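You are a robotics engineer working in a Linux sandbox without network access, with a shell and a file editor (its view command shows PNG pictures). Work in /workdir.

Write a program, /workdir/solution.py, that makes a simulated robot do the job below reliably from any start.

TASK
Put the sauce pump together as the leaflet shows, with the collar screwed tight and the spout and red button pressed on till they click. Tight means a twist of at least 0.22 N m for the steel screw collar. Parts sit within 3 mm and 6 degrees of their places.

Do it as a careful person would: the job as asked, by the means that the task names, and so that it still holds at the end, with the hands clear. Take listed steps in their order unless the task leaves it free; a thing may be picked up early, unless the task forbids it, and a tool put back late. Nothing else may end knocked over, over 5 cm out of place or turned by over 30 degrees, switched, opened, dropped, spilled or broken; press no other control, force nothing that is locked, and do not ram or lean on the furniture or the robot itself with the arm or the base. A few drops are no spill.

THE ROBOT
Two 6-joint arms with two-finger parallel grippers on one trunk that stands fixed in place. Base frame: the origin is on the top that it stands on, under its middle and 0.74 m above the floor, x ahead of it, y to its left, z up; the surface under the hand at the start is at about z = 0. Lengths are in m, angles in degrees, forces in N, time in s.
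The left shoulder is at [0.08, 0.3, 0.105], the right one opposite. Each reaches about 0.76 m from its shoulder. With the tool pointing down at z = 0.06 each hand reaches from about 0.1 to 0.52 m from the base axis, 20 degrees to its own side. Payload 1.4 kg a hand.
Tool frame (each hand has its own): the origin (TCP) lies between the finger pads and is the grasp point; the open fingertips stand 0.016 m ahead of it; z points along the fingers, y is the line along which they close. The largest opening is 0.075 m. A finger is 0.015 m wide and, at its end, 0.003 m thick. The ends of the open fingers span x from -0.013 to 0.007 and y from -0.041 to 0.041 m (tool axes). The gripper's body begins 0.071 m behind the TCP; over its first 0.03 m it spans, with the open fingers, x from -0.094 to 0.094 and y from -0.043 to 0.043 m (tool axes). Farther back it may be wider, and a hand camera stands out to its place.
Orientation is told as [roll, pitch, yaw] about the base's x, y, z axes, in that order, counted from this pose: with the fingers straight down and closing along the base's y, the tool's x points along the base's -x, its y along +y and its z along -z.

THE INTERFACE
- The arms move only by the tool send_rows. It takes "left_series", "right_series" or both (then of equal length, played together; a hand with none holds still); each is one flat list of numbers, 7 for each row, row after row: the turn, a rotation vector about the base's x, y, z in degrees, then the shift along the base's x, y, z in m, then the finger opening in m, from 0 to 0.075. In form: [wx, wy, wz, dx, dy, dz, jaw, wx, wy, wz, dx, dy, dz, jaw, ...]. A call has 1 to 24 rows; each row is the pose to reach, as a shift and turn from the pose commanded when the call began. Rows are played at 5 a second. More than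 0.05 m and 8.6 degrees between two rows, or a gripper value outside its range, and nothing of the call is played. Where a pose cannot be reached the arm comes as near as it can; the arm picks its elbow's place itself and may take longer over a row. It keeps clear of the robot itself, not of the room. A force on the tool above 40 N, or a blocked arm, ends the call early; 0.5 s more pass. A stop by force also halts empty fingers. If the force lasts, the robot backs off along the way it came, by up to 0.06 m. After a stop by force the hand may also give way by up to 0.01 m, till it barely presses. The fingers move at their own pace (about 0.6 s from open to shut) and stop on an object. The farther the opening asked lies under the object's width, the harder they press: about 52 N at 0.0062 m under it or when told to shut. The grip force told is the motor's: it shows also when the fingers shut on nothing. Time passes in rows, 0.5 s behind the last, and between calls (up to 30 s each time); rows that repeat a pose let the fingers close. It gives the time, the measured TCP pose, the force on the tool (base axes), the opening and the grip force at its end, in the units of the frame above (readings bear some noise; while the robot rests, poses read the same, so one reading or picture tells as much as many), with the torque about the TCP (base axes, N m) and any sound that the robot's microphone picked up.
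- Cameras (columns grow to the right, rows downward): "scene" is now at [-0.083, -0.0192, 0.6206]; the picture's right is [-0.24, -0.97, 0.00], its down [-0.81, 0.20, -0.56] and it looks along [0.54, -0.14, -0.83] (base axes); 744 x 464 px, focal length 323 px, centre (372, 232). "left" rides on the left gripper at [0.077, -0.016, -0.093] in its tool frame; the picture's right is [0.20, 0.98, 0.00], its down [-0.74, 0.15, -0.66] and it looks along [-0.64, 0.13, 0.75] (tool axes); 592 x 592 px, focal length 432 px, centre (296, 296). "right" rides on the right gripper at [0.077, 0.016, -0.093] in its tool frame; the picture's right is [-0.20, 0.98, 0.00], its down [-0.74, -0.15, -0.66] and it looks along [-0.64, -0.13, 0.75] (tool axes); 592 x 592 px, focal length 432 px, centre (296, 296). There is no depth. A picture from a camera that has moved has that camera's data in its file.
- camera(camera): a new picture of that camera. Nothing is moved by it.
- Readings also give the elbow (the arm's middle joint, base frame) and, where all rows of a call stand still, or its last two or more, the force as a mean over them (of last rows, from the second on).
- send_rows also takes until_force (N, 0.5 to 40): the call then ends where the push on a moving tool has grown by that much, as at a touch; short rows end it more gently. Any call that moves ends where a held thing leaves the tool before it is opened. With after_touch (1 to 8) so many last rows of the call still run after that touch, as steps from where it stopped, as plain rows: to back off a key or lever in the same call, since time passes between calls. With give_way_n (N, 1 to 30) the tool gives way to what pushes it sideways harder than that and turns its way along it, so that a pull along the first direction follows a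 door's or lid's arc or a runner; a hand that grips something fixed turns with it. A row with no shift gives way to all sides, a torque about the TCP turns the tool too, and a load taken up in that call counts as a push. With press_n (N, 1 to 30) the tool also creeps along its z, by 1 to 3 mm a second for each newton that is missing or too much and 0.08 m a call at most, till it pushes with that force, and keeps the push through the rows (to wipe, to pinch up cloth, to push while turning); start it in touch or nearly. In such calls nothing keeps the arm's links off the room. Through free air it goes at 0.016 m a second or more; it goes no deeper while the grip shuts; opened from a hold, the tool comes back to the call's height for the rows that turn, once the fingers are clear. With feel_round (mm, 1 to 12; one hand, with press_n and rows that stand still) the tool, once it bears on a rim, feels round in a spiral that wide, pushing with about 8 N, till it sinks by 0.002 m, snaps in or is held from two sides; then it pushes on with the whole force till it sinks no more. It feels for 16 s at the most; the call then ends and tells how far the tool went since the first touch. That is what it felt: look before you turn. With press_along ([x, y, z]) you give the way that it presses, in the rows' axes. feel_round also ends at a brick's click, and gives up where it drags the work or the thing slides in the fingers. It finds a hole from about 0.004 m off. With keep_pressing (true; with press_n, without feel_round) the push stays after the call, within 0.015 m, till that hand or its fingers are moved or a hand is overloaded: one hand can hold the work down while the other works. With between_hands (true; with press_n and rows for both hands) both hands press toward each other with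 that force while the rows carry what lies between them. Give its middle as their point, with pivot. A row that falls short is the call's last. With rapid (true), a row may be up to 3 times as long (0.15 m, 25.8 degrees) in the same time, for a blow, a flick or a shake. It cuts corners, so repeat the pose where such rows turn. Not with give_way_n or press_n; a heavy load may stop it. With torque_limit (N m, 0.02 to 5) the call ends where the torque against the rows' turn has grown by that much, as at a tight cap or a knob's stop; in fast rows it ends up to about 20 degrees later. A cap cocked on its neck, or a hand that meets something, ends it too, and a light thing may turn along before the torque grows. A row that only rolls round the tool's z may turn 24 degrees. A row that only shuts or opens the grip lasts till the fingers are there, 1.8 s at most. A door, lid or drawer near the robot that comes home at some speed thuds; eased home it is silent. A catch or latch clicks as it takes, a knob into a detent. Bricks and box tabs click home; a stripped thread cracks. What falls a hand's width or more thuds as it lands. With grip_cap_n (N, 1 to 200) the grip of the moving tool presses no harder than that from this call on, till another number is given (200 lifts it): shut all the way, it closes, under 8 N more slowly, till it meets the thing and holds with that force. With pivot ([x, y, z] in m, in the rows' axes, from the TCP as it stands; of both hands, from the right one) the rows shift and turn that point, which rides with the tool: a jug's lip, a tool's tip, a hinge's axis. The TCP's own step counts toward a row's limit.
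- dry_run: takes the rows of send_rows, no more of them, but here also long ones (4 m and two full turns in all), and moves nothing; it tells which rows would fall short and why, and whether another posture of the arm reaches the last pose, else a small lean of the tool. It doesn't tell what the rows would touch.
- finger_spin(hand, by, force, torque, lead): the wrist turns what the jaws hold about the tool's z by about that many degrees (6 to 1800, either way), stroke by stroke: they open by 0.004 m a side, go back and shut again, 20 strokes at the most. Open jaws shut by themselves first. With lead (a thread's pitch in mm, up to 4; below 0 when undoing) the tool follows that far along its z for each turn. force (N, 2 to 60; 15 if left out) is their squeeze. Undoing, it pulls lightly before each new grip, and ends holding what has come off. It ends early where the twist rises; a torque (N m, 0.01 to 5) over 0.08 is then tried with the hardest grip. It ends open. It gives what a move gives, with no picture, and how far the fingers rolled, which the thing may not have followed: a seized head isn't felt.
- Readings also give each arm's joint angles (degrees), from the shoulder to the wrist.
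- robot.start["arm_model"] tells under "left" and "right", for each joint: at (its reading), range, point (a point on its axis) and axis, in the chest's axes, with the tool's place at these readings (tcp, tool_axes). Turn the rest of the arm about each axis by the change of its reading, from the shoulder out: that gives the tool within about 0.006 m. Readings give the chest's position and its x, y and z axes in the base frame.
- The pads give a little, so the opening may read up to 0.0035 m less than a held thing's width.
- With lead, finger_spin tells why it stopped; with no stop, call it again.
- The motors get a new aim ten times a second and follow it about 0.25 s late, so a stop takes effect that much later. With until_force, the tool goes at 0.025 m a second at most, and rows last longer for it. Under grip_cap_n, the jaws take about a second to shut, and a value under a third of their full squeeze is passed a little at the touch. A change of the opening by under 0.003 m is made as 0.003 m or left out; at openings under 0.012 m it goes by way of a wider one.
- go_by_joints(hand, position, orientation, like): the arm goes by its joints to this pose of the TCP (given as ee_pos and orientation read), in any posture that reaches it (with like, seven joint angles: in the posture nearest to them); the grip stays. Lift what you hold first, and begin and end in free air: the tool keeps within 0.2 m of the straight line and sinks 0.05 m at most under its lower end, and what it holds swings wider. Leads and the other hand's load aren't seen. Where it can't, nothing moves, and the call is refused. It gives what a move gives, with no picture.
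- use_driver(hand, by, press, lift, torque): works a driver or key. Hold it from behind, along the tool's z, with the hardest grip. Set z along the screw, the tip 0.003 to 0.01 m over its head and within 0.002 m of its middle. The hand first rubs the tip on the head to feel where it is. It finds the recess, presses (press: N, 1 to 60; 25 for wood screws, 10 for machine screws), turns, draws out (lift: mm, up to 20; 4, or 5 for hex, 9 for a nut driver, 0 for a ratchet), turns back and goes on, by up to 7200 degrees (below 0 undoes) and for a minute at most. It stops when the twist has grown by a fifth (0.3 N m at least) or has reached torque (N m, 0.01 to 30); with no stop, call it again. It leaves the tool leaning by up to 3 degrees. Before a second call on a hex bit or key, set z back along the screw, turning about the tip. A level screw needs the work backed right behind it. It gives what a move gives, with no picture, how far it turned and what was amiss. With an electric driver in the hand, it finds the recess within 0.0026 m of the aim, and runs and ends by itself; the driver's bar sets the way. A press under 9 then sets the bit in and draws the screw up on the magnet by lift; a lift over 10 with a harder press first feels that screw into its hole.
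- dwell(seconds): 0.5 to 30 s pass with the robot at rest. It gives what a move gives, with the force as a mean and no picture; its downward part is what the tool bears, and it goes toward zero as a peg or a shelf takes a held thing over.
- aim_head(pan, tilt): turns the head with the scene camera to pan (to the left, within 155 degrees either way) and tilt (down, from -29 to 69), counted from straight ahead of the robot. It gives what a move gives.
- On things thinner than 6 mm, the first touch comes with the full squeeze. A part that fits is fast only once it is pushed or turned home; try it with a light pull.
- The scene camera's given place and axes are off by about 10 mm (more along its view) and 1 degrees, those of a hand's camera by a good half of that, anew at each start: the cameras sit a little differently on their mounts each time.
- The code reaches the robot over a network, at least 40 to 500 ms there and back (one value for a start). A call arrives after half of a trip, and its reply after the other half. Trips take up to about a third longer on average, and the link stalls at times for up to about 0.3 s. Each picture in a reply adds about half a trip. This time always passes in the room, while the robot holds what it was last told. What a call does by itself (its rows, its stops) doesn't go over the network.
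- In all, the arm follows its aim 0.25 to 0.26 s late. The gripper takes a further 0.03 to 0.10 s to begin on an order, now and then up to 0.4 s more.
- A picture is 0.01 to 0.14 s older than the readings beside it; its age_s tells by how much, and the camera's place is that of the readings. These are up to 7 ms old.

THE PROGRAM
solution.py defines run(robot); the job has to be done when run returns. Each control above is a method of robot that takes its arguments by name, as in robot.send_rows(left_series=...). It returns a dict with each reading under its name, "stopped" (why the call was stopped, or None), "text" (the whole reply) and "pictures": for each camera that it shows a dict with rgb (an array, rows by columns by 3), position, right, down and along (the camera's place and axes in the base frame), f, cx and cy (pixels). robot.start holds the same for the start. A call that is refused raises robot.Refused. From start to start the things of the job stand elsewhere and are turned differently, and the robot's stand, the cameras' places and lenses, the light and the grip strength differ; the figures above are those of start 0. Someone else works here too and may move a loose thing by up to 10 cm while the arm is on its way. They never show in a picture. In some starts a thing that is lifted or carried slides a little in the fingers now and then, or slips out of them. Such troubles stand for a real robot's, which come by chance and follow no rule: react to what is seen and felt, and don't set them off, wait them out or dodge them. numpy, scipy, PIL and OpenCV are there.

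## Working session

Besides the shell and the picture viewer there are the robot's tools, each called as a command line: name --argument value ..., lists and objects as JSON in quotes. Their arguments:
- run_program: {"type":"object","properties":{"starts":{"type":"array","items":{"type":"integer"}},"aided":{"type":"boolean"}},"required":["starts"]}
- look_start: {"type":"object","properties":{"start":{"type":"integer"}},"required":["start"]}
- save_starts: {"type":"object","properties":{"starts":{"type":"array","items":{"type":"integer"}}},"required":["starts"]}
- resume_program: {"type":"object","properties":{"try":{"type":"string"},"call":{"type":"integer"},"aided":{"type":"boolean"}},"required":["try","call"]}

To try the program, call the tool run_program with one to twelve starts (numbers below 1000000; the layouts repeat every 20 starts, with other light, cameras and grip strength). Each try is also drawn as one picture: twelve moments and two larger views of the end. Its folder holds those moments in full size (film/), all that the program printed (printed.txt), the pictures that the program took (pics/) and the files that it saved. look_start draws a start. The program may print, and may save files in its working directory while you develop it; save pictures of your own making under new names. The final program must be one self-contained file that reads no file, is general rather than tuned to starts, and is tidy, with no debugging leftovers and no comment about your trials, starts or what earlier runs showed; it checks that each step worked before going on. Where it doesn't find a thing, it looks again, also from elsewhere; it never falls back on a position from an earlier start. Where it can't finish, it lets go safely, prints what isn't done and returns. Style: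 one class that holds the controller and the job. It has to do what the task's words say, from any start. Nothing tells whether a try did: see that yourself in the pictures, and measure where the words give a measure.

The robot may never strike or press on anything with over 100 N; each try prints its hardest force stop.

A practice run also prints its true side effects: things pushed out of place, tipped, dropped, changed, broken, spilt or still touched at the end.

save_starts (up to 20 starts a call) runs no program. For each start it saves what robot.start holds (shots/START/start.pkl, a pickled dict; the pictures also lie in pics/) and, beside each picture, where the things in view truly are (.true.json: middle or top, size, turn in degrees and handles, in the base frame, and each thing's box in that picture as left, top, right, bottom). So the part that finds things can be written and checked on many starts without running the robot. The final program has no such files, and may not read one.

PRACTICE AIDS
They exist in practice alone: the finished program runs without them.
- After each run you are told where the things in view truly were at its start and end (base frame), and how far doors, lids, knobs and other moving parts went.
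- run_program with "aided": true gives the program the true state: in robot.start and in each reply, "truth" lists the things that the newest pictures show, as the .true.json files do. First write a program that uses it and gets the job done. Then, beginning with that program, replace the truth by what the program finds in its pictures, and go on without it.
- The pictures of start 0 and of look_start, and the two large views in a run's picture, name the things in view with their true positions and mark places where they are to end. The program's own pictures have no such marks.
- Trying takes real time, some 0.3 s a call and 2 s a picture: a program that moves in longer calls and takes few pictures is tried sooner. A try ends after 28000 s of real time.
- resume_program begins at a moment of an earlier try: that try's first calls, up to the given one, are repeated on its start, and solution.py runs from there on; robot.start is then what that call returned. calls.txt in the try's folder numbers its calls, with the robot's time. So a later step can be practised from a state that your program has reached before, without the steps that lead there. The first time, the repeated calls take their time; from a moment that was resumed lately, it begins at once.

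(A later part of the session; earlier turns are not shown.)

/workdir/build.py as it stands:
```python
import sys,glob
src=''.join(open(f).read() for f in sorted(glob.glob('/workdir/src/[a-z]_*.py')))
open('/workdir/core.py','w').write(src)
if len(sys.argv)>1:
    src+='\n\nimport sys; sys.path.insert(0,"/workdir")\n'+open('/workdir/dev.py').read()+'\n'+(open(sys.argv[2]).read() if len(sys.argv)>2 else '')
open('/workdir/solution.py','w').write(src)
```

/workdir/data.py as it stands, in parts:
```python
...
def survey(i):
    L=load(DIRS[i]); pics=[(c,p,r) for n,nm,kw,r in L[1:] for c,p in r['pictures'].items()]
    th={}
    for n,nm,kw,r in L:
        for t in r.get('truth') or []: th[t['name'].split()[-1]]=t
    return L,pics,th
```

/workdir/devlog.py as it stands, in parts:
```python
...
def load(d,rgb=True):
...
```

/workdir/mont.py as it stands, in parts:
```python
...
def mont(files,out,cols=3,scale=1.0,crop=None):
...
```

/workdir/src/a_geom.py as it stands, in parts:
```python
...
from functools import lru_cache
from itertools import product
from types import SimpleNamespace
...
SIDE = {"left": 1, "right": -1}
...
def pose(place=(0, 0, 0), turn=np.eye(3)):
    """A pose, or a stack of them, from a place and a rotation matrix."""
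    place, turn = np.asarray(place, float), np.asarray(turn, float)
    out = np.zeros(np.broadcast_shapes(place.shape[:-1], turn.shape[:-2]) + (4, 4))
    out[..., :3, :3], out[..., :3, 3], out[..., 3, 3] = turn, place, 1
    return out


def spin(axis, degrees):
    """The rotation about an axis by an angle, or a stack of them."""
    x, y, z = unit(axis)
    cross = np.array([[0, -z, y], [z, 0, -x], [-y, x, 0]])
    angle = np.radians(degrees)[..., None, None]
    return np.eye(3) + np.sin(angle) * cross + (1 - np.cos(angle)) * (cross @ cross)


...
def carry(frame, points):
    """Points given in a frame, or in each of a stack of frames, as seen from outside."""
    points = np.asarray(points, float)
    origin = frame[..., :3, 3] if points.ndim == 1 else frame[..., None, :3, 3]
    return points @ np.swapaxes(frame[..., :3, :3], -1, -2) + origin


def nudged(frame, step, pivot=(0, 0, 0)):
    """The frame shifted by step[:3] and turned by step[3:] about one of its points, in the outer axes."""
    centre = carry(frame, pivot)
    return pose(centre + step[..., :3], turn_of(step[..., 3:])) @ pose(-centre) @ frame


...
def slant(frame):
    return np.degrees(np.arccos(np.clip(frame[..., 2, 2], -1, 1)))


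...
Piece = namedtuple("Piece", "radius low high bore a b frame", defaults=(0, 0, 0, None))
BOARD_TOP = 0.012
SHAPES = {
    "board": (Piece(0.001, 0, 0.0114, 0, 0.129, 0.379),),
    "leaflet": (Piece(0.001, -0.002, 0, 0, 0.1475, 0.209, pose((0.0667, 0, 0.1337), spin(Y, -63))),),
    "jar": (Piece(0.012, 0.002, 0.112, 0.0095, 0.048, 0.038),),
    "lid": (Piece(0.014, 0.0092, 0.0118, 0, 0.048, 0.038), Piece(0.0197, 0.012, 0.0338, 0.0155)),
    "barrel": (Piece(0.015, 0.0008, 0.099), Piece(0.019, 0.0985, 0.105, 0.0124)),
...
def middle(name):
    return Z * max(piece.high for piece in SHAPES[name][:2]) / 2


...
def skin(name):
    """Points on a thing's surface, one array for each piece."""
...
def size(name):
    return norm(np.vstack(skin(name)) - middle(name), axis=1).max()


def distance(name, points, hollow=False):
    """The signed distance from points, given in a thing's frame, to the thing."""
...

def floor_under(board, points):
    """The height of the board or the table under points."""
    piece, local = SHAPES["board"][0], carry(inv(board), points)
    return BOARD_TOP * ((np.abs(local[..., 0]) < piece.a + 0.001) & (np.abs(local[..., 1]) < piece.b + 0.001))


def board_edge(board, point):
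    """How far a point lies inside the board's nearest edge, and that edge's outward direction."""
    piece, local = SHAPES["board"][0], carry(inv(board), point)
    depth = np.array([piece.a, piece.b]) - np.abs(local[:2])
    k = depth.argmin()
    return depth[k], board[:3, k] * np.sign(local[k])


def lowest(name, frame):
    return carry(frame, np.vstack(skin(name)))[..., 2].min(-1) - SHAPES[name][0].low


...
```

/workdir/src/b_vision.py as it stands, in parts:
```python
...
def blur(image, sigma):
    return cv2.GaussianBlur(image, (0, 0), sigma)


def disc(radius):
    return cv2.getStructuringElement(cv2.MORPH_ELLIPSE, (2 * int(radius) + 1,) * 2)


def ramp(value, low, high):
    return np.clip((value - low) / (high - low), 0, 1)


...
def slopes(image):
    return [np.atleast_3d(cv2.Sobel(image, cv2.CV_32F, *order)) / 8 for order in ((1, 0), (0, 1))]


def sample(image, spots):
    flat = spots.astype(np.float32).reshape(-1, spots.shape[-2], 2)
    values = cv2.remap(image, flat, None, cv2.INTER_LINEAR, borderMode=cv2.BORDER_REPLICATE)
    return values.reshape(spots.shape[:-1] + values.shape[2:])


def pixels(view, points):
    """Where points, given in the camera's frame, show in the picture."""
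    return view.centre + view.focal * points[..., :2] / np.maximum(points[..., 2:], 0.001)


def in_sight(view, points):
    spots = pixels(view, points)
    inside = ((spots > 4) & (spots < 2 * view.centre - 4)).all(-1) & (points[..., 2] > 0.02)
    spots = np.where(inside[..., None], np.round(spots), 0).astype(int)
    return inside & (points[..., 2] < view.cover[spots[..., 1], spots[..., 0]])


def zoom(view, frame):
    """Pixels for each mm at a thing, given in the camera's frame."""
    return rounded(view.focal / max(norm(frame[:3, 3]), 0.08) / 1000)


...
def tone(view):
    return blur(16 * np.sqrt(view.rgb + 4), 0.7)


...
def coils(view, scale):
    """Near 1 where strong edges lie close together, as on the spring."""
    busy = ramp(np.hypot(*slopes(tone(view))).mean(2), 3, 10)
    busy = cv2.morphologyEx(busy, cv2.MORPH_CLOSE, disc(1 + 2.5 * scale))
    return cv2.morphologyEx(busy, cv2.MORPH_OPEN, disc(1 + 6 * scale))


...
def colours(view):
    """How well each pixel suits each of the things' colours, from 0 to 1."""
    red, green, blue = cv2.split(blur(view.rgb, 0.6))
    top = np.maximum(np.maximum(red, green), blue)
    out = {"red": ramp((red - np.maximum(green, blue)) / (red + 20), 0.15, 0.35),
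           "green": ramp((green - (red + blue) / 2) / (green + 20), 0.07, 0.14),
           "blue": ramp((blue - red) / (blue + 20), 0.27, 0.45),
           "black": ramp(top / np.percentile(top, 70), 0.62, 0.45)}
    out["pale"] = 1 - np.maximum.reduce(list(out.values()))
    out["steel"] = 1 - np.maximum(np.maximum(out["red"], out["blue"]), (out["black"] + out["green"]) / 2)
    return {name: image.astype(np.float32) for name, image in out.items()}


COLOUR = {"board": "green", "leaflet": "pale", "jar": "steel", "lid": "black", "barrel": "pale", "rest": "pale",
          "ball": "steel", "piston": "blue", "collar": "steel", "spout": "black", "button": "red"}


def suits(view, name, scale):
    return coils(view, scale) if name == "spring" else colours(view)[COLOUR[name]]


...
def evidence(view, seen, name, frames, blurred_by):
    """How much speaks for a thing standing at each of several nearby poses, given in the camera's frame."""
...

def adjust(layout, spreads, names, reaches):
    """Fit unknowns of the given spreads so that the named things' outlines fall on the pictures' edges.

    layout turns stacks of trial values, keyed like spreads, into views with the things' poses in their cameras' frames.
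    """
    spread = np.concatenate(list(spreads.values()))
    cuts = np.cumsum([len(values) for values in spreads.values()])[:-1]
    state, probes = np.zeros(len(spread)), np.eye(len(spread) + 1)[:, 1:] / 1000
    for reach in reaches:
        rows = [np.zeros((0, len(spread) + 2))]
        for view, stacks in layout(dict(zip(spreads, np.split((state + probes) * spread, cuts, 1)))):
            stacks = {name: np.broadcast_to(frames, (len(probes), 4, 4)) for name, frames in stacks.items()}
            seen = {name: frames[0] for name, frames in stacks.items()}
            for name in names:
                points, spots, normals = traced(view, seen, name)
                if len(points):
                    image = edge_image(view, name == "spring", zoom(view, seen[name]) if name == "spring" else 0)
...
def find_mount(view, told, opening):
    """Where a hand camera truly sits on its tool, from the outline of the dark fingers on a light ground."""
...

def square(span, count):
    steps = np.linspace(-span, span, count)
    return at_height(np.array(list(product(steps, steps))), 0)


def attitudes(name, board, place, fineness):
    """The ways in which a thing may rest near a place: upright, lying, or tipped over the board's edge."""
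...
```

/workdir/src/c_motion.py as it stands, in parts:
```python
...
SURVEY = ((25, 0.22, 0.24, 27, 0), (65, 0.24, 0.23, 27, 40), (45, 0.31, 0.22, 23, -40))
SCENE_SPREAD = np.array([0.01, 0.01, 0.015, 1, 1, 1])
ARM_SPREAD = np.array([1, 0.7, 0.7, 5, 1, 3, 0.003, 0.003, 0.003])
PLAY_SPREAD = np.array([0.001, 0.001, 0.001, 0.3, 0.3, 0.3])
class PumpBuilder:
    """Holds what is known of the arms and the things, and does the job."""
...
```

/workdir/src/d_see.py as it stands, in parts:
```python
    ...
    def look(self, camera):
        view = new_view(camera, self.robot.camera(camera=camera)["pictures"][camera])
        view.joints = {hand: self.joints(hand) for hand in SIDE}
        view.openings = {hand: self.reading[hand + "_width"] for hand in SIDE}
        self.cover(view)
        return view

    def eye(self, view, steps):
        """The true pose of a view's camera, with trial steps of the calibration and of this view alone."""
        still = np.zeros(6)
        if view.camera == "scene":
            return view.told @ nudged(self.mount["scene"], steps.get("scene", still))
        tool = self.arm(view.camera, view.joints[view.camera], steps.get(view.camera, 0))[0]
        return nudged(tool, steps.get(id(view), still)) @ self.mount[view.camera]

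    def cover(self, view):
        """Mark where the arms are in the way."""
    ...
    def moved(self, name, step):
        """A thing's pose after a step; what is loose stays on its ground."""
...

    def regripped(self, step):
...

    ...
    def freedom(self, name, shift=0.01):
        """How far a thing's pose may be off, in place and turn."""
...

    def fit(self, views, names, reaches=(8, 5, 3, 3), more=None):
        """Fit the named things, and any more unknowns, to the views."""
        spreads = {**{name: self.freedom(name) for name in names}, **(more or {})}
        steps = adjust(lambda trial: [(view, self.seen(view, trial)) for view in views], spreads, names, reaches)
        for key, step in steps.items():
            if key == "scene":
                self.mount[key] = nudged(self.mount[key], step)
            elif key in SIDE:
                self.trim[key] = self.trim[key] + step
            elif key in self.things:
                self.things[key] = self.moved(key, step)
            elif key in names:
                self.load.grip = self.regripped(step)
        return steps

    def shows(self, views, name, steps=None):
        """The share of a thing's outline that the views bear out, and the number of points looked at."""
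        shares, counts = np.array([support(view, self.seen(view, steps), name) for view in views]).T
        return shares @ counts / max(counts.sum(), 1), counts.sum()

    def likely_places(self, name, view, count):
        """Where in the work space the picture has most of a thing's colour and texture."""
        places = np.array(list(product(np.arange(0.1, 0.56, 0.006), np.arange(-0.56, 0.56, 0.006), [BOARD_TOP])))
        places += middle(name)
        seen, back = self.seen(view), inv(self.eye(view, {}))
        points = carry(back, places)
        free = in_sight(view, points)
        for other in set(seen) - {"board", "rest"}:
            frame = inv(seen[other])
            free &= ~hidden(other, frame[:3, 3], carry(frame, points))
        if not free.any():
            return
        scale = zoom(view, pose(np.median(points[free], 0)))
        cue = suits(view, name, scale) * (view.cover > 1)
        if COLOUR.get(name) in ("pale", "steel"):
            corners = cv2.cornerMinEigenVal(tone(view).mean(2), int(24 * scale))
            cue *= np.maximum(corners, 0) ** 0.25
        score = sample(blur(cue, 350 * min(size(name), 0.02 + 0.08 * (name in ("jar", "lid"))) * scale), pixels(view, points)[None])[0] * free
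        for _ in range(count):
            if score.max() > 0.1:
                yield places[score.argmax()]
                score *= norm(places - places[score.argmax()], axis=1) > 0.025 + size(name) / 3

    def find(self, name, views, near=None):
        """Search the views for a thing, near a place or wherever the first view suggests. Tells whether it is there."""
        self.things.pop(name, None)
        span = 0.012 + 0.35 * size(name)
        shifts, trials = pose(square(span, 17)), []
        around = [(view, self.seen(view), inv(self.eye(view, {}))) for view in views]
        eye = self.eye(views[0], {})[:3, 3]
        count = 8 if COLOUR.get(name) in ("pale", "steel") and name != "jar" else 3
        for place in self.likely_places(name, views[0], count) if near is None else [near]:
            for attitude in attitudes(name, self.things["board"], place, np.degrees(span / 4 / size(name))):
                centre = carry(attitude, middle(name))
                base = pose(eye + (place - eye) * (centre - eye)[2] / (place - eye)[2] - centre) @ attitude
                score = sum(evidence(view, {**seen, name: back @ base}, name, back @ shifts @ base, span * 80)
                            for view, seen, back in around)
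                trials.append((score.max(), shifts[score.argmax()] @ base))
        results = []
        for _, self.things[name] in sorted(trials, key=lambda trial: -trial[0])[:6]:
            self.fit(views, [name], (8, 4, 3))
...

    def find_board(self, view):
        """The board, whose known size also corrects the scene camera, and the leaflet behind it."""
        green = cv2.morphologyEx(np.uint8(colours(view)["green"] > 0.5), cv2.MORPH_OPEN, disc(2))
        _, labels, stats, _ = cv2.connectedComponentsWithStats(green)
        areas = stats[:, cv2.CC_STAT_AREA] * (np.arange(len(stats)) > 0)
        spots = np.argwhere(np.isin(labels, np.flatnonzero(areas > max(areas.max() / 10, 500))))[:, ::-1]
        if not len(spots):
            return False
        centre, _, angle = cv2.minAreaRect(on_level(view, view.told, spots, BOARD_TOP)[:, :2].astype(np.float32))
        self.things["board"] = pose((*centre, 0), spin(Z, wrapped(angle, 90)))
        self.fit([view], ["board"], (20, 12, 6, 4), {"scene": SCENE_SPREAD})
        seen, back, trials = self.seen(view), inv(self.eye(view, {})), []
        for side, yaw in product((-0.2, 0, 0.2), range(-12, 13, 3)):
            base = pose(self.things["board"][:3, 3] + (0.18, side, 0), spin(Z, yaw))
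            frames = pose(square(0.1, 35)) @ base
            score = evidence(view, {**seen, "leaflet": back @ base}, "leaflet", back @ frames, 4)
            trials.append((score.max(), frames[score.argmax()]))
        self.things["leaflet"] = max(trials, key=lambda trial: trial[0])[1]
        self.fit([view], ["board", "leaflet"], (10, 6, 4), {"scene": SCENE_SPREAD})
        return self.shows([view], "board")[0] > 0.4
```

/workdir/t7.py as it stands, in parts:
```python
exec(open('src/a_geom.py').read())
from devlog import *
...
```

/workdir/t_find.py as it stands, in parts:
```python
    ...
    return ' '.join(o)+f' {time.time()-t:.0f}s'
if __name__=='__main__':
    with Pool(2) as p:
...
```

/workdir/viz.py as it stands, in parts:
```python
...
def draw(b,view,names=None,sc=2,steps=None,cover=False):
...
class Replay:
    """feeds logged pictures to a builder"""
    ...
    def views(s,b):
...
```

```bash
cd /workdir && python3 - <<'E'
s=open('src/a_geom.py').read()
s=s.replace('Piece(0.001, -0.002, 0, 0, 0.1475, 0.209, pose((0.0667, 0, 0.1337), spin(Y, -63)))','Piece(0.001, -0.001, 0, 0, 0.1475, 0.209, pose((0.0705, 0, 0.1425), spin(Y, -59)))')
open('src/a_geom.py','w').write(s)
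s=open('src/b_vision.py').read()
s=s.replace('''    return coils(view, scale) if name == "spring" else colours(view)[COLOUR[name]]
''','''    return colours(view)[COLOUR[name]] * (coils(view, scale) if name == "spring" else 1)
''').replace('def suits(','@layer\ndef suits(')
s=s.replace('''"ball": "steel", "piston"''','''"ball": "steel", "spring": "steel", "piston"''')
s=s.replace('ramp(top / np.percentile(top, 70), 0.62, 0.45)','ramp(top / np.percentile(top, 70), 0.56, 0.4)')
s+='''

def can_rest(name, frame, things):
    """Whether a thing could stay in this pose: borne by the board or the table, and inside nothing else."""
    points = carry(frame, np.vstack(skin(name)))
    depth = board_edge(things["board"], carry(frame, middle(name)))[0]
    sunk = (floor_under(things["board"], points, 0.005) - points[:, 2]).max() + SHAPES[name][0].low
    borne = depth > -0.012 if lowest(name, frame) > BOARD_TOP / 2 else depth < 0.004 and sunk < 0.005
    return borne and all(distance(other, carry(inv(things[other]), points)).min() > -0.008
                         for other in things if other not in (name, "board"))


def unexplained(view, seen):
    """Which pixels show neither the arms, nor a known thing, nor the board's edge."""
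    mask = np.uint8(view.cover < 1)
    for name, frame in seen.items():
        for points in skin(name):
            points = carry(frame, points)
            if (points[:, 2] > 0.02).any():
                spots = np.clip(pixels(view, points), -9000, 9000).round().astype(np.int32)
                if name == "board":
                    for ring in np.split(spots, 2):
                        cv2.polylines(mask, [cv2.convexHull(ring)], True, 1, 3)
                else:
                    cv2.fillConvexPoly(mask, cv2.convexHull(spots), 1)
    return cv2.dilate(mask, disc(3)) == 0
'''
open('src/b_vision.py','w').write(s)
s=open('src/a_geom.py').read()
s=s.replace('''def floor_under(board, points):
    """The height of the board or the table under points."""
    piece, local = SHAPES["board"][0], carry(inv(board), points)
    return BOARD_TOP * ((np.abs(local[..., 0]) < piece.a + 0.001) & (np.abs(local[..., 1]) < piece.b + 0.001))
''','''def floor_under(board, points, inset=0):
    """The height of the board or the table under points."""
    piece, local = SHAPES["board"][0], carry(inv(board), points)
    return BOARD_TOP * (np.abs(local[..., :2]) < np.array([piece.a, piece.b]) + piece.radius - inset).all(-1)
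''')
open('src/a_geom.py','w').write(s)
s=open('src/d_see.py').read()
a=s.index('    def likely_places'); b=s.index('    def find_board')
s=s[:a]+'''    def likely_places(self, name, view, count):
        """Where on and round the board a view has unexplained edges with a thing's colour."""
        places = np.array(list(product(np.arange(-0.25, 0.25, 0.005), np.arange(-0.5, 0.5, 0.005), [BOARD_TOP])))
        places = carry(self.things["board"], places) + middle(name)
        points = carry(inv(self.eye(view, {})), places)
        shown = in_sight(view, points) & (places[:, 0] > 0.08) & (np.abs(places[:, 1]) < 0.56)
        if shown.any():
            scale = zoom(view, pose(np.median(points[shown], 0)))
            busy = ramp(norm(np.dstack(slopes(tone(view))), axis=2), 3, 9)
            cue = blur(busy, 4 * scale) * suits(view, name, scale) * unexplained(view, self.seen(view))
            width = {"jar": 35, "lid": 25, "barrel": 14}.get(name, 9)
            score = sample(blur(cue, width * scale), pixels(view, points)[None])[0] * shown
            for _ in range(count):
                if score.max() > 0.02:
                    yield places[score.argmax()]
                    score *= norm(places - places[score.argmax()], axis=1) > 0.025 + size(name) / 3

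    def find(self, name, views, near=None):
        """Search the views for a thing, near a place or wherever the first view suggests. Tells whether it is there."""
        self.things.pop(name, None)
        step = 0.0015 + 0.043 * size(name)
        shifts, trials = pose(square(step, 12 if name in ("barrel", "piston") else 8)), []
        around = [(view, self.seen(view), inv(self.eye(view, {}))) for view in views]
        eye = self.eye(views[0], {})[:3, 3]
        count = 5 if COLOUR[name] in ("pale", "steel") and name != "jar" else 3
        for place in self.likely_places(name, views[0], count) if near is None else [near]:
            for attitude in attitudes(name, self.things["board"], place, np.degrees(2 * step / size(name))):
                centre = carry(attitude, middle(name))
                base = pose(eye + (place - eye) * (centre - eye)[2] / (place - eye)[2] - centre) @ attitude
                score = sum(evidence(view, {**seen, name: back @ base}, name, back @ shifts @ base, 640 * step)
                            for view, seen, back in around)
                trials.append((score.max(), shifts[score.argmax()] @ base))
        trials = (frame for _, frame in sorted(trials, key=lambda trial: -trial[0]) if can_rest(name, frame, self.things))
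        results = []
        for self.things[name] in islice(trials, 8):
            self.fit(views, [name], (8, 4, 3))
            share, count = self.shows(views, name)
            results.append((count * (share - 0.35), share, self.things.pop(name)))
        results = [result for result in results if can_rest(name, result[2], self.things)]
        weight, share, frame = max(results, key=lambda result: result[0], default=(0, 0, None))
        self.note = (round(weight), round(float(share), 2))
        if share > 0.45 and weight > 4:
            self.things[name] = frame
        return name in self.things

'''+s[b:]
s=s.replace('square(0.1, 35)','square(0.006, 17)')
open('src/d_see.py','w').write(s)
s=open('src/b_vision.py').read()
s=s.replace('''def square(span, count):
    steps = np.linspace(-span, span, count)''','''def square(step, count):
    """Level shifts of up to so many steps each way."""
    steps = step * np.arange(-count, count + 1)''')
open('src/b_vision.py','w').write(s)
s=open('src/a_geom.py').read()
s=s.replace('from itertools import product','from itertools import islice, product')
open('src/a_geom.py','w').write(s)
E
python3 build.py; export OMP_NUM_THREADS=1 OPENBLAS_NUM_THREADS=1; python3 t_find.py
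```

```text
0 board 0.85 leaf 0.95 lid 0.84 jar 0.71 but 0.77 pis 0.74 **e15 t0 y0 spo 0.74 res 0.85 bar 0.87 col 0.88 spr 0.77 **e7 t-0 y0 6s
1 board 0.72 leaf 0.92 lid 0.93 jar 0.73 but 0.50 **e7 t29 y0 pis 0.76 spout:NONE(3, 0.56) res 0.84 bar 0.89 col 0.90 spr 0.85 7s
2 board 0.83 leaf 0.93 lid 0.62 jar 0.72 but 0.51 **e6 t29 y0 pis 0.66 spo 0.60 res 0.92 bar 0.82 col 0.86 spr 0.88 5s
3 board 0.79 leaf 0.94 lid 0.89 jar 0.83 but 0.82 pis 0.80 spo 0.71 res 0.90 bar 0.89 col 0.81 spr 0.81 **e27 t90 y0 6s
4 board 0.82 leaf 0.95 lid 0.80 jar 0.72 but 0.82 pis 0.78 spo 0.74 res 0.92 bar 0.51 **e13 t-0 y0 collar:NONE(2, 0.37) spr 0.84 **e26 t90 y0 6s
5 board 0.73 leaf 0.95 lid 0.88 jar 0.75 but 0.83 pis 0.70 **e33 t45 y0 spo 0.67 res 0.76 **e365 t0 y0 bar 0.89 col 0.57 **e411 t0 y0 spr 0.89 **e24 t90 y0 6s
6 board 0.87 leaf 0.90 lid 0.85 jar:NONE(16, 0.43) but 0.79 pis 0.76 spo 0.76 res 0.74 **e386 t0 y0 bar 0.60 **e596 t43 y0 collar:NONE(8, 0.44) spr 0.71 **e23 t90 y0 7s
7 board 0.82 leaf 0.93 lid 0.91 jar 0.70 but 0.82 pis 0.74 spout:NONE(-8, 0.24) res 0.88 bar 0.87 col 0.86 spr 0.88 6s
8 board 0.76 leaf 0.95 lid 0.85 jar 0.70 but 0.74 pis 0.80 spo 0.71 res 0.89 bar 0.92 col 0.45 **e558 t21 y0 spr 0.71 6s
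9 board 0.85 leaf 0.94 lid 0.87 jar 0.68 **e5 t0 y-0 but 0.82 pis 0.80 spo 0.79 res 0.75 **e371 t0 y0 bar 0.90 col 0.49 **e147 t-20 y0 spr 0.78 6s
10 board 0.88 leaf 0.94 lid 0.88 jar 0.73 but 0.79 pis 0.73 spo 0.72 res 0.84 bar 0.87 col 0.75 spr 0.87 6s
11 board 0.78 leaf 0.92 lid 0.83 jar 0.70 but 0.82 pis 0.70 spo 0.69 res 0.77 **e213 t0 y0 bar 0.87 collar:NONE(-2, 0.33) spr 0.81 **e23 t90 y0 6s
12 board 0.75 leaf 0.93 lid 0.84 jar 0.72 button:NONE(0, 0.0) pis 0.72 spo 0.77 res 0.74 **e367 t0 y0 bar 0.45 **e420 t88 y0 col 0.84 spr 0.91 6s
13 board 0.81 leaf 0.86 lid 0.88 jar 0.68 but 0.83 pis 0.91 spo 0.66 res 0.92 bar 0.81 col 0.81 spr 0.87 **e22 t90 y0 6s
14 board 0.82 leaf 0.94 lid 0.91 jar 0.76 but 0.81 pis 0.89 spo 0.60 res 0.79 **e217 t0 y0 bar 0.89 collar:NONE(4, 0.4) spr 0.90 5s
15 board 0.81 leaf 0.94 lid 0.84 jar 0.75 but 0.88 pis 0.79 spo 0.63 res 0.90 bar 0.90 col 0.87 spr 0.88 **e24 t90 y0 5s
16 board 0.82 leaf 0.96 lid 0.86 jar 0.73 but 0.84 pis 0.83 spout:NONE(6, 0.44) res 0.89 bar 0.87 col 0.87 spr 0.90 6s
17 board 0.89 leaf 0.95 lid 0.90 jar 0.75 but 0.67 **e4 t-32 y0 pis 0.86 spo 0.78 res 0.84 bar 0.70 col 0.83 spr 0.78 **e25 t90 y0 6s
18 board 0.84 leaf 0.94 lid 0.87 jar 0.75 but 0.86 pis 0.82 spo 0.64 res 0.84 bar 0.88 col 0.74 spr 0.72 5s
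19 board 0.80 leaf 0.94 lid 0.90 jar 0.67 but 0.81 pis 0.73 spo 0.72 res 0.63 **e132 t0 y0 bar 0.71 col 0.55 **e479 t0 y0 spr 0.83 6s
```

```bash
cd /workdir && python3 - <<'E'
s=open('src/b_vision.py').read()
s=s.replace('def adjust(layout, spreads, names, reaches):','def adjust(layout, spreads, names, reaches, start):')
s=s.replace('''    state, probes = np.zeros(len(spread)), np.eye(len(spread) + 1)[:, 1:] / 1000
''','''    state = np.concatenate([start.get(key, 0 * values) for key, values in spreads.items()]) / np.maximum(spread, 1e-9)
    probes = np.eye(len(spread) + 1)[:, 1:] / 1000
''')
open('src/b_vision.py','w').write(s)
s=open('src/d_see.py').read()
a=s.index('    def fit(self'); b=s.index('    def shows(')
s=s[:a]+'''    def estimate(self, views, names, reaches, more, start):
        """The steps that fit the named things, and any more unknowns, to the views."""
        spreads = {**{name: self.freedom(name) for name in names}, **more}
        return adjust(lambda trial: [(view, self.seen(view, trial)) for view in views], spreads, names, reaches, start)

    def fit(self, views, names, reaches=(8, 5, 3, 3), more=None, start=None):
        steps = self.estimate(views, names, reaches, more or {}, start or {})
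        for key, step in steps.items():
            if key == "scene":
                self.mount[key] = nudged(self.mount[key], step)
            elif key in SIDE:
                self.trim[key] = self.trim[key] + step
            elif key in self.things:
                self.things[key] = self.moved(key, step)
            elif key in names:
                self.load.grip = self.regripped(step)
        for view in views:
            view.play = view.play + steps.get(id(view), 0)

'''+s[b:]
s=s.replace('''        return nudged(tool, steps.get(id(view), still)) @''','''        return nudged(tool, view.play + steps.get(id(view), still)) @''')
s=s.replace('''        self.cover(view)
        return view
''','''        view.play = np.zeros(6)
        self.cover(view)
        return view
''')
s=s.replace('''cue = blur(busy, 4 * scale) * suits(view, name, scale) * unexplained(view, self.seen(view))''','''cue = blur(busy, 4 * scale) * suits(view, name, scale) * (unexplained(view, self.seen(view)) + np.float32(0.12))''')
s+='''
    def rough_trim(self, views):
        """Search for an arm's joint offsets: steps under which its views show the known things, or None."""
        hand, names = views[0].camera, list(self.things)
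        trials = np.zeros((13 * 31 * 7, 9))
        trials[:, [0, 3, 5]] = list(product(np.linspace(-4.5, 4.5, 13), np.linspace(-11, 11, 31), np.linspace(-6, 6, 7)))
        spreads = {hand: ARM_SPREAD + np.r_[1, np.zeros(5), 0.01, 0.01, 0.003], **dict.fromkeys(names, np.zeros(6))}
        results = []
        for view in views:
            seen, stacks = self.seen(view), self.seen(view, {hand: trials})
            score = sum(evidence(view, seen, name, stacks[name], 4) * (3 if name in LANDMARKS else 1) for name in names)
            steps = self.estimate([view], names, (16, 12, 8), spreads, {hand: trials[score.argmax()]})
            steps = self.estimate(views, names, (20, 14, 8, 5), {**spreads, **{id(v): PLAY_SPREAD for v in views}}, steps)
            results.append((np.mean([self.shows(views, name, steps)[0] for name in LANDMARKS]), steps))
            if results[-1][0] > 0.5:
                break
        share, steps = max(results, key=lambda result: result[0])
        self.note = [round(float(r[0]), 2) for r in results]
        return {key: step for key, step in steps.items() if key not in names} if share > 0.3 else None

    def calibrate(self, scene, views):
        """Fit both arms' joint offsets, the scene camera and the known things to all these views at once."""
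        start = {}
        for hand in SIDE:
            start.update(self.rough_trim([view for view in views if view.camera == hand]) or {})
            if hand not in start:
                return False
        spreads = {name: self.freedom(name, 0.05) for name in self.things} | {id(view): PLAY_SPREAD for view in views}
        spreads |= {"scene": SCENE_SPREAD, "left": ARM_SPREAD, "right": ARM_SPREAD}
        self.fit([scene, *views], list(self.things), (8, 6, 4, 3, 3), spreads, start)
        for view in (scene, *views):
            self.cover(view)
        return True
'''
open('src/d_see.py','w').write(s)
s=open('src/c_motion.py').read()
s=s.replace('''SCENE_SPREAD =''','''LANDMARKS = ("board", "leaflet")
SCENE_SPREAD =''')
open('src/c_motion.py','w').write(s)
E
python3 build.py; cat > t_cal.py <<'E'
from viz import *; from data import *; from mont import mont; import time,sys,pickle
np.set_printoptions(suppress=True,precision=1,linewidth=200)
from multiprocessing import Pool
cv2.setNumThreads(1)
def one(i):
    L,pics,th=survey(i); r=Replay(L); b=PumpBuilder(r); V=r.views(b); v=V[0]; t=time.time()
    for k in (1,5): h=V[k].camera; b.mount[h]=find_mount(V[k],b.told_mount[h],V[k].openings[h])[0]
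    H=V[2:5]+V[6:9]
    for w in H: b.cover(w)
    ok=b.find_board(v)
    for n in ('lid','jar'): b.find(n,[v])
    ok=b.calibrate(v,H)
    o=f"{i} {ok} {b.note} "+' '.join(f"{n[:3]} {b.shows(H,n)[0]:.2f} {((b.things[n][:2,3]-th[n]['centre'][:2]+(n=='leaflet')*np.array([.0965,0]))*1000)}" for n in b.things)
    o+=f" L{b.trim['left']*np.r_[[1]*6,[1000]*3]} R{b.trim['right']*np.r_[[1]*6,[1000]*3]} {time.time()-t:.0f}s"
    mont([draw(b,w,sc=1,cover=True) for w in H],f'v/c{i}.png',3)
    for w in V: w.layers={}
    pickle.dump((b.things,b.trim,b.mount,[w.play for w in V]),open(f'v/cal{i}.pkl','wb'))
    return o
if __name__=='__main__':
    with Pool(2) as p:
        for s in p.imap(one,list(map(int,sys.argv[1:])) or range(20)): print(s,flush=True)
E
export OMP_NUM_THREADS=1 OPENBLAS_NUM_THREADS=1; python3 t_cal.py
```

```text
0 True [0.38, 0.51] boa 0.63 [18.   0.4] lea 0.62 [15.3 11. ] lid 0.64 [13.2  2. ] jar 0.51 [16.8 -0.2] L[ 1.2 -0.3 -0.2 -3.1  1.   1.6  1.9  0.2 -0.3] R[-1.7  0.3 -0.2 -0.2 -2.4 -3.8 -2.   0.5  0.7] 4s
1 True [0.56] boa 0.80 [ 1.8 -0.9] lea 0.57 [-0.4 -2.1] lid 0.85 [1.3 0.2] jar 0.73 [10.7 -0.5] L[-0.4 -0.1 -0.4  0.5  0.5 -1.4 -0.6  0.4  0.9] R[ 0.4  0.1 -0.   3.3 -1.   4.  -1.1 -0.  -0.4] 4s
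2 True [0.61] boa 0.80 [ 2.7 -1.5] lea 0.59 [-0.8  2.2] lid 0.65 [ 4.5 -1. ] jar 0.71 [ 3.4 -0.5] L[-0.5  0.4 -0.2  1.1 -0.  -2.4  0.2  0.3 -0.1] R[ 0.8 -0.7 -0.1 -1.1 -0.7 -2.9 -0.  -0.8  0.9] 3s
3 True [0.66] boa 0.73 [ 3. -4.] lea 0.56 [ 2.  -5.7] lid 0.83 [ 3.5 -2.4] jar 0.81 [10.9 -1.4] L[-0.  -0.2 -0.2 -3.6  0.1  0.9  1.5 -0.1  2. ] R[ 0.3  0.6 -0.1  3.2  1.4 -0.1 -0.8  1.1  1.8] 4s
4 True [0.29, 0.59] boa 0.72 [9.4 1.1] lea 0.66 [6.7 3.5] lid 0.70 [6.3 3.1] jar 0.54 [ 9.4 -3.1] L[ 1.1 -0.1 -0.4  0.8 -0.9 -1.9  1.7  3.1  3.7] R[-1.2 -0.9 -0.4 -1.1 -1.4  0.2 -1.1 -2.4  1.8] 4s
5 True [0.63] boa 0.90 [ 1.5 -0.9] lea 0.56 [-1.4  0.3] lid 0.85 [ 2.7 -0.6] jar 0.77 [ 1.6 -0. ] L[-0.3  0.2 -0.1 -0.3 -0.2  0.2  0.1  0.4 -0.3] R[ 0.8 -0.4 -0.5  0.3 -2.4 -2.8  0.3 -0.2  2.5] 4s
6 True [0.57] boa 0.79 [2.4 2. ] lea 0.54 [0.5 1.8] lid 0.85 [2.7 1. ] jar 0.79 [ 2.2 -1.2] L[-0.2 -0.1 -0.2  2.5 -0.3 -2.9 -0.3  0.7 -0.5] R[ 0.   0.1 -0.1  4.9  0.6 -2.8  0.  -0.4 -0. ] 4s
7 True [0.63] boa 0.77 [ 1.3 -1.9] lea 0.53 [-0.2  4.8] lid 0.84 [ 1.9 -1.3] jar 0.88 [ 0.7 -0.5] L[-0.4 -0.4 -0.2 -0.7  2.3  1.4 -0.3  1.7 -0.2] R[ 0.2 -0.3 -0.3 -3.9 -1.8 -2.7 -0.9 -1.   1.4] 3s
8 True [0.61] boa 0.78 [ 3.8 -0.8] lea 0.59 [ 3.  -5.7] lid 0.84 [3.6 0.1] jar 0.83 [11.2 -0.8] L[-0.2 -0.1 -0.  -1.   0.  -5.1  0.8 -1.   0.8] R[ 0.7 -0.3 -0.1 -1.1 -1.6 -0.5  0.4  0.9  1.5] 3s
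9 True [0.54] boa 0.78 [4.  1.4] lea 0.49 [1.1 6.4] lid 0.80 [3.7 2.1] jar 0.81 [3.4 0.4] L[-0.  -0.1 -0.2  0.9 -0.5 -1.4  0.8  1.4  0.7] R[-0.1 -0.2 -0.2 -1.5 -1.5  2.7 -0.4 -0.3  1.2] 4s
10 True [0.56] boa 0.81 [2.9 1.5] lea 0.60 [0.  2.6] lid 0.83 [2.7 2.7] jar 0.78 [3. 2.] L[-0.6 -0.1 -0.2  0.7  1.   0.6 -0.5  0.7  0.5] R[ 0.1  0.1  0.2  2.4 -0.4  0.1 -0.1 -0.4  0.9] 3s
11 True [0.54] boa 0.75 [ 9.3 -3.6] lea 0.49 [ 7.1 -3.5] lid 0.71 [ 9.5 -4.4] jar 0.59 [ 9.  -7.6] L[ 0.7 -0.   0.1 -0.2  2.   3.5  0.6 -0.   1. ] R[-0.7  1.6  0.2 -0.1 -1.  -2.9 -1.3 -0.4 -3.2] 4s
12 True [0.62] boa 0.77 [ 2.1 -1.8] lea 0.52 [ 0.3 -1.1] lid 0.79 [ 3.3 -1.5] jar 0.89 [ 1.4 -1.9] L[-0.4 -0.1 -0.3  2.8  1.4  2.5  0.3  1.3  1.6] R[ 0.3 -0.2 -0.1 -1.6 -0.5  0.2 -0.6 -0.7  0.4] 3s
13 True [0.54] boa 0.90 [ 3.1 -0.2] lea 0.51 [ 0.  -1.9] lid 0.84 [3.6 1. ] jar 0.85 [1.7 0.7] L[ 0.1 -0.6 -0.3  2.5  0.1  2.5 -0.3  0.1  1.6] R[ 0.6 -0.2 -0.2  0.  -1.7 -1.8 -0.4 -0.5  1.2] 3s
14 True [0.63] boa 0.74 [ 1.9 -3.2] lea 0.59 [ 0.9 -5.7] lid 0.84 [ 2.8 -3.5] jar 0.84 [ 0.9 -2.5] L[-0.4 -0.4 -0.3 -4.9  0.9 -1.4  0.5  2.   1.5] R[ 0.5 -0.3 -0.1 -2.4 -0.6  3.3 -0.5 -1.6 -0.4] 3s
15 True [0.56] boa 0.86 [2.6 0.1] lea 0.54 [-1.2 -0.8] lid 0.86 [ 2.7 -0.7] jar 0.79 [ 2.  -0.6] L[-0.4  0.   0.  -2.6  0.8 -2.3 -1.1 -0.1 -0.5] R[ 0.9 -0.2 -0.  -4.5 -1.7  1.7  0.4 -1.3 -0.7] 3s
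16 True [0.49, 0.48, 0.48] boa 0.76 [ 1.8 -1.1] lea 0.56 [ -0.6 -10.7] lid 0.83 [ 2.  -0.5] jar 0.78 [ 1.7 -1.4] L[-0.1  0.1 -0.1  4.6  0.3 -0.6 -1.2 -1.4 -0.3] R[ 0.5  0.2  0.  -0.1  0.6 -2.4 -0.1  1.  -1.6] 4s
17 True [0.7] boa 0.90 [ 2.8 -2.6] lea 0.56 [ 1.1 -5.2] lid 0.84 [ 3.  -1.4] jar 0.82 [ 2.1 -1.2] L[-0.5 -0.2 -0.2 -0.1  2.7 -1.4 -0.   0.6 -0. ] R[ 0.3 -0.3 -0.2 -1.  -1.5  0.7 -1.5 -0.2  0.8] 4s
18 True [0.59] boa 0.76 [ 1.5 -1.4] lea 0.65 [-2.1  0.5] lid 0.73 [0.8 0.1] jar 0.73 [ 0.9 -0.5] L[-0.   0.5  0.1  7.7 -0.7 -1.8 -0.6 -0.8 -0.6] R[ 1.   0.2 -0.4 -0.4 -0.   2.9 -0.3  0.3 -0.5] 3s
19 True [0.65] boa 0.79 [ 3.9 -3.3] lea 0.65 [ 0.6 -1. ] lid 0.82 [ 4.1 -2.8] jar 0.79 [ 2.7 -3.3] L[-0.1 -0.3 -0.1 -0.3  1.2 -4.8 -0.4  0.6 -0.8] R[ 0.6 -0.   0.  -0.7 -0.8  7.1  0.2 -1.3  1.1] 3s
```

View /workdir/v/c0.png

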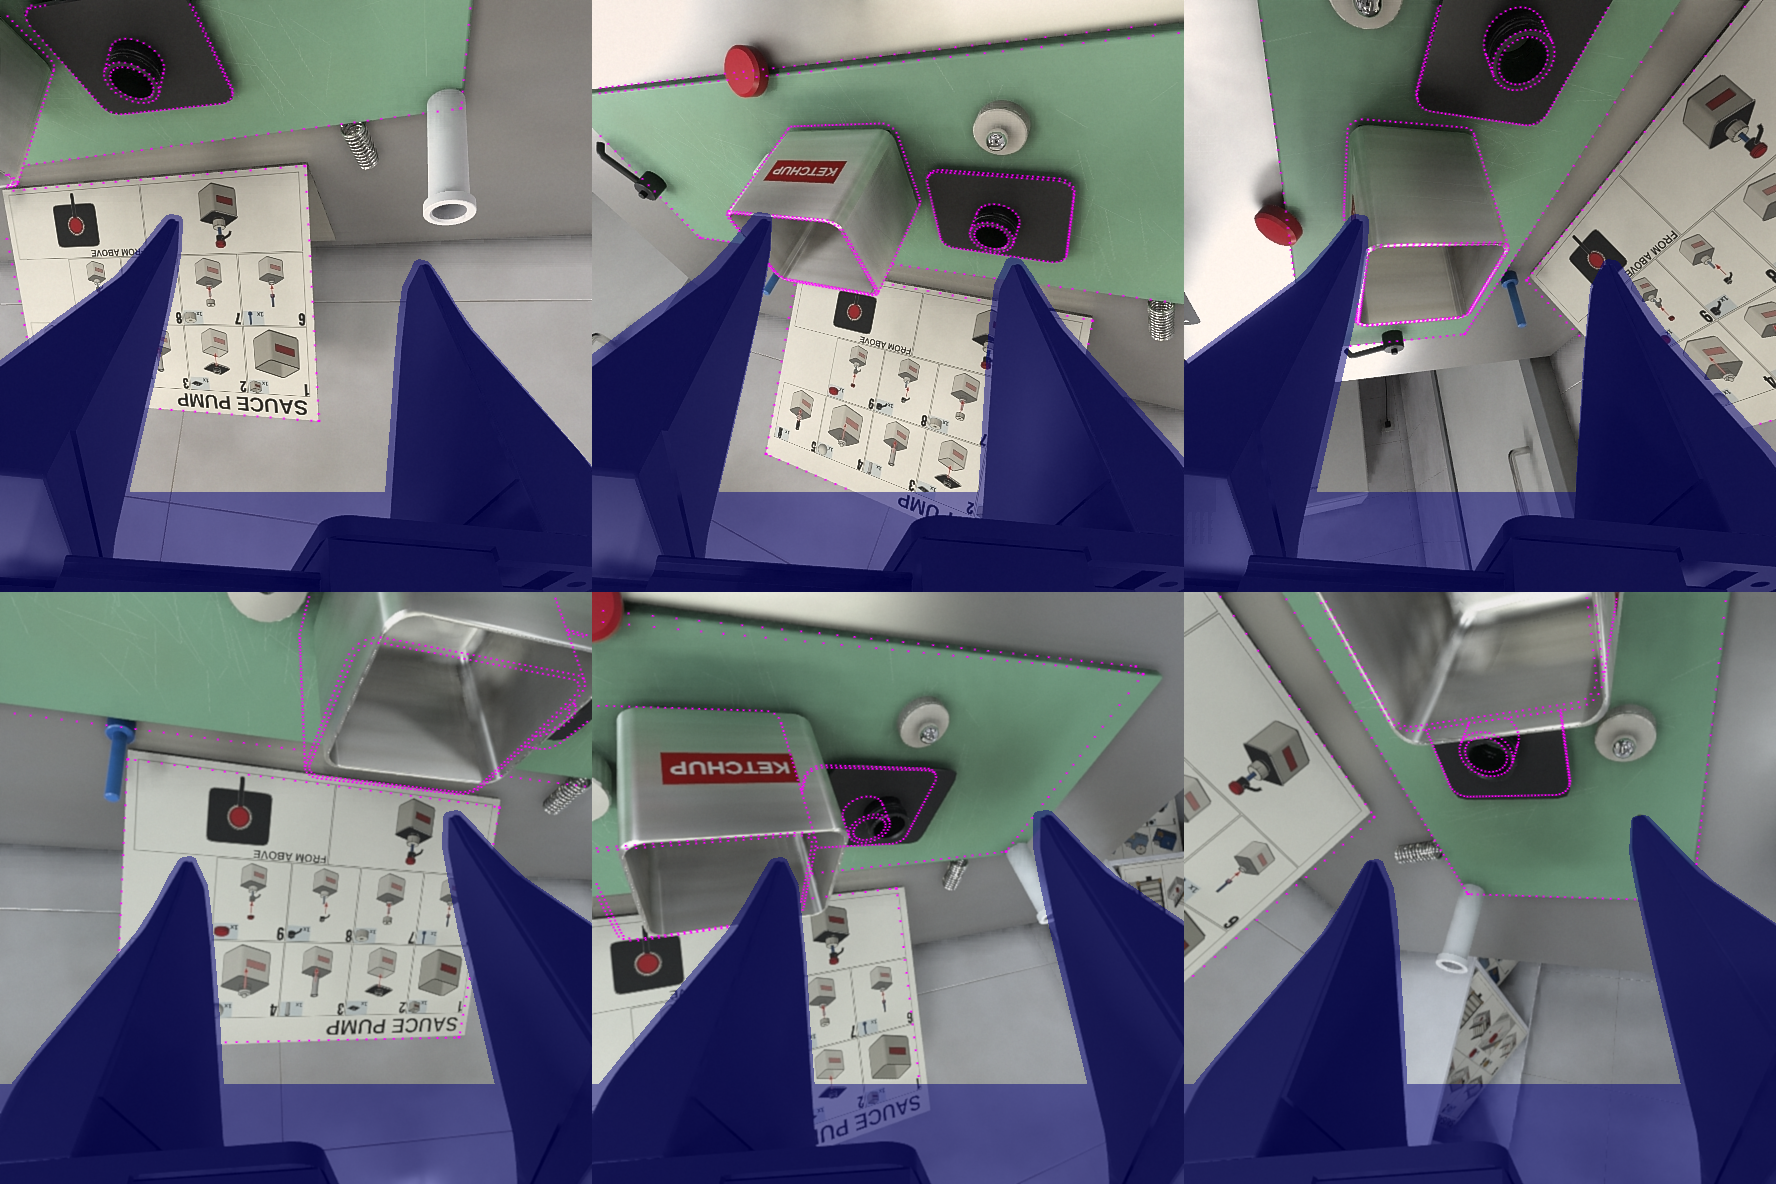

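```bash
cd /workdir && cat > t_x.py <<'E'
from viz import *; from data import *; from mont import mont; import pickle, core
np.set_printoptions(suppress=True,precision=1,linewidth=150)
S=[]
for i in (5,7,10,17):
    L,pics,th=survey(i); r=Replay(L); b=PumpBuilder(r); V=r.views(b)
    b.things,b.trim,b.mount,pl=pickle.load(open(f'v/cal{i}.pkl','rb'))
    for w,p in zip(V,pl): w.play=p; b.cover(w)
    S.append((b,V[:1]+V[2:5]+V[6:9],th,b.things['leaflet']))
for a,bb in ((.1475,.209),(.1475,.2105),(.149,.2105),(.146,.209),(.149,.209)):
    SHAPES['leaflet']=(Piece(0.001,-0.001,0,0,a,bb,pose((0.0705,0,0.1425),spin(Y,-59))),); skin.cache_clear()
    for b,V,th,F in S:
        b.things['leaflet']=F; b.built=['leaflet']
        b.fit(V,['leaflet','board','jar','lid'],(12,8,6,4,3,3),{'leaflet':np.array([.02,.02,.02,5,5,5]),**{id(v):PLAY_SPREAD*2 for v in V}})
        B=b.things['board']; tb=pose((*th['board']['centre'][:2],0),spin(Z,th['board']['yaw']+90)); W=tb@inv(B)
        T=pose((*th['leaflet']['centre'][:2],0),spin(Z,th['leaflet']['yaw']+90))@pose((-.0965,0,0))
        D=inv(T)@W@b.things['leaflet']@SHAPES['leaflet'][0].frame
        print(a,bb,carry(D,[[-a-.001,0,0],[a+.001,0,0]]).ravel()*1000,slant(D).round(1),[round(float(b.shows(V[k],'leaflet')[0]),2) for k in (slice(0,1),slice(1,9))])
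mont([draw(b,V[1],sc=2)[100:900,:800],draw(b,V[4],sc=2)[100:900,200:1000]],'v/m.png',2)
E
python3 t_x.py
```

```text
0.1475 0.209 [  1.2   1.1   6.5 143.9   2.3 266.9] 61.3 [0.76, 0.92]
0.1475 0.209 [ -0.2   1.9   7.4 144.5   1.5 266.8] 60.8 [0.71, 0.91]
0.1475 0.209 [  0.8   0.8   5.8 143.3   0.9 266.4] 61.3 [0.71, 0.94]
0.1475 0.209 [  0.5   0.2   6.5 143.2   1.5 266.9] 61.3 [0.74, 0.92]
0.1475 0.2105 [  2.6  -0.2   5.2 145.4   0.7 265.6] 61.3 [0.71, 0.87]
0.1475 0.2105 [  1.1   0.8   6.2 148.4   0.3 264.1] 60.2 [0.72, 0.81]
0.1475 0.2105 [  3.    0.3   3.9 141.8   0.6 266.5] 62.1 [0.65, 0.88]
0.1475 0.2105 [  2.   -0.2   4.9 144.    0.8 265.8] 61.5 [0.71, 0.87]
0.149 0.2105 [  2.2   0.3   5.6 150.6   1.2 266.3] 60.4 [0.95, 0.98]
0.149 0.2105 [  0.8   0.8   6.6 149.2   0.2 267.4] 60.4 [0.94, 0.96]
0.149 0.2105 [  2.2   0.2   4.8 148.7   0.4 266.6] 60.8 [0.88, 0.96]
0.149 0.2105 [  1.2  -0.3   5.8 149.7   0.6 266.5] 60.3 [0.91, 0.97]
0.146 0.209 [  0.9   0.9   6.5 145.2   2.1 262.6] 60.6 [0.76, 0.91]
0.146 0.209 [ -0.5   1.6   7.6 146.    1.1 262.5] 60.1 [0.76, 0.85]
0.146 0.209 [  1.3   0.9   5.4 136.8   1.1 266.3] 62.5 [0.72, 0.86]
0.146 0.209 [ -0.1   0.5   6.8 145.    1.7 262.5] 60.4 [0.78, 0.88]
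0.149 0.209 [  0.6   1.    6.8 150.6   2.1 266.6] 60.0 [0.98, 0.97]
0.149 0.209 [ -0.5   1.7   7.7 148.7   1.1 268. ] 60.2 [0.97, 0.97]
0.149 0.209 [ -0.    0.7   6.7 148.9   0.8 267.2] 60.2 [0.98, 0.96]
0.149 0.209 [ -0.3   0.3   7.1 148.9   1.4 267.4] 60.2 [0.99, 0.98]
```

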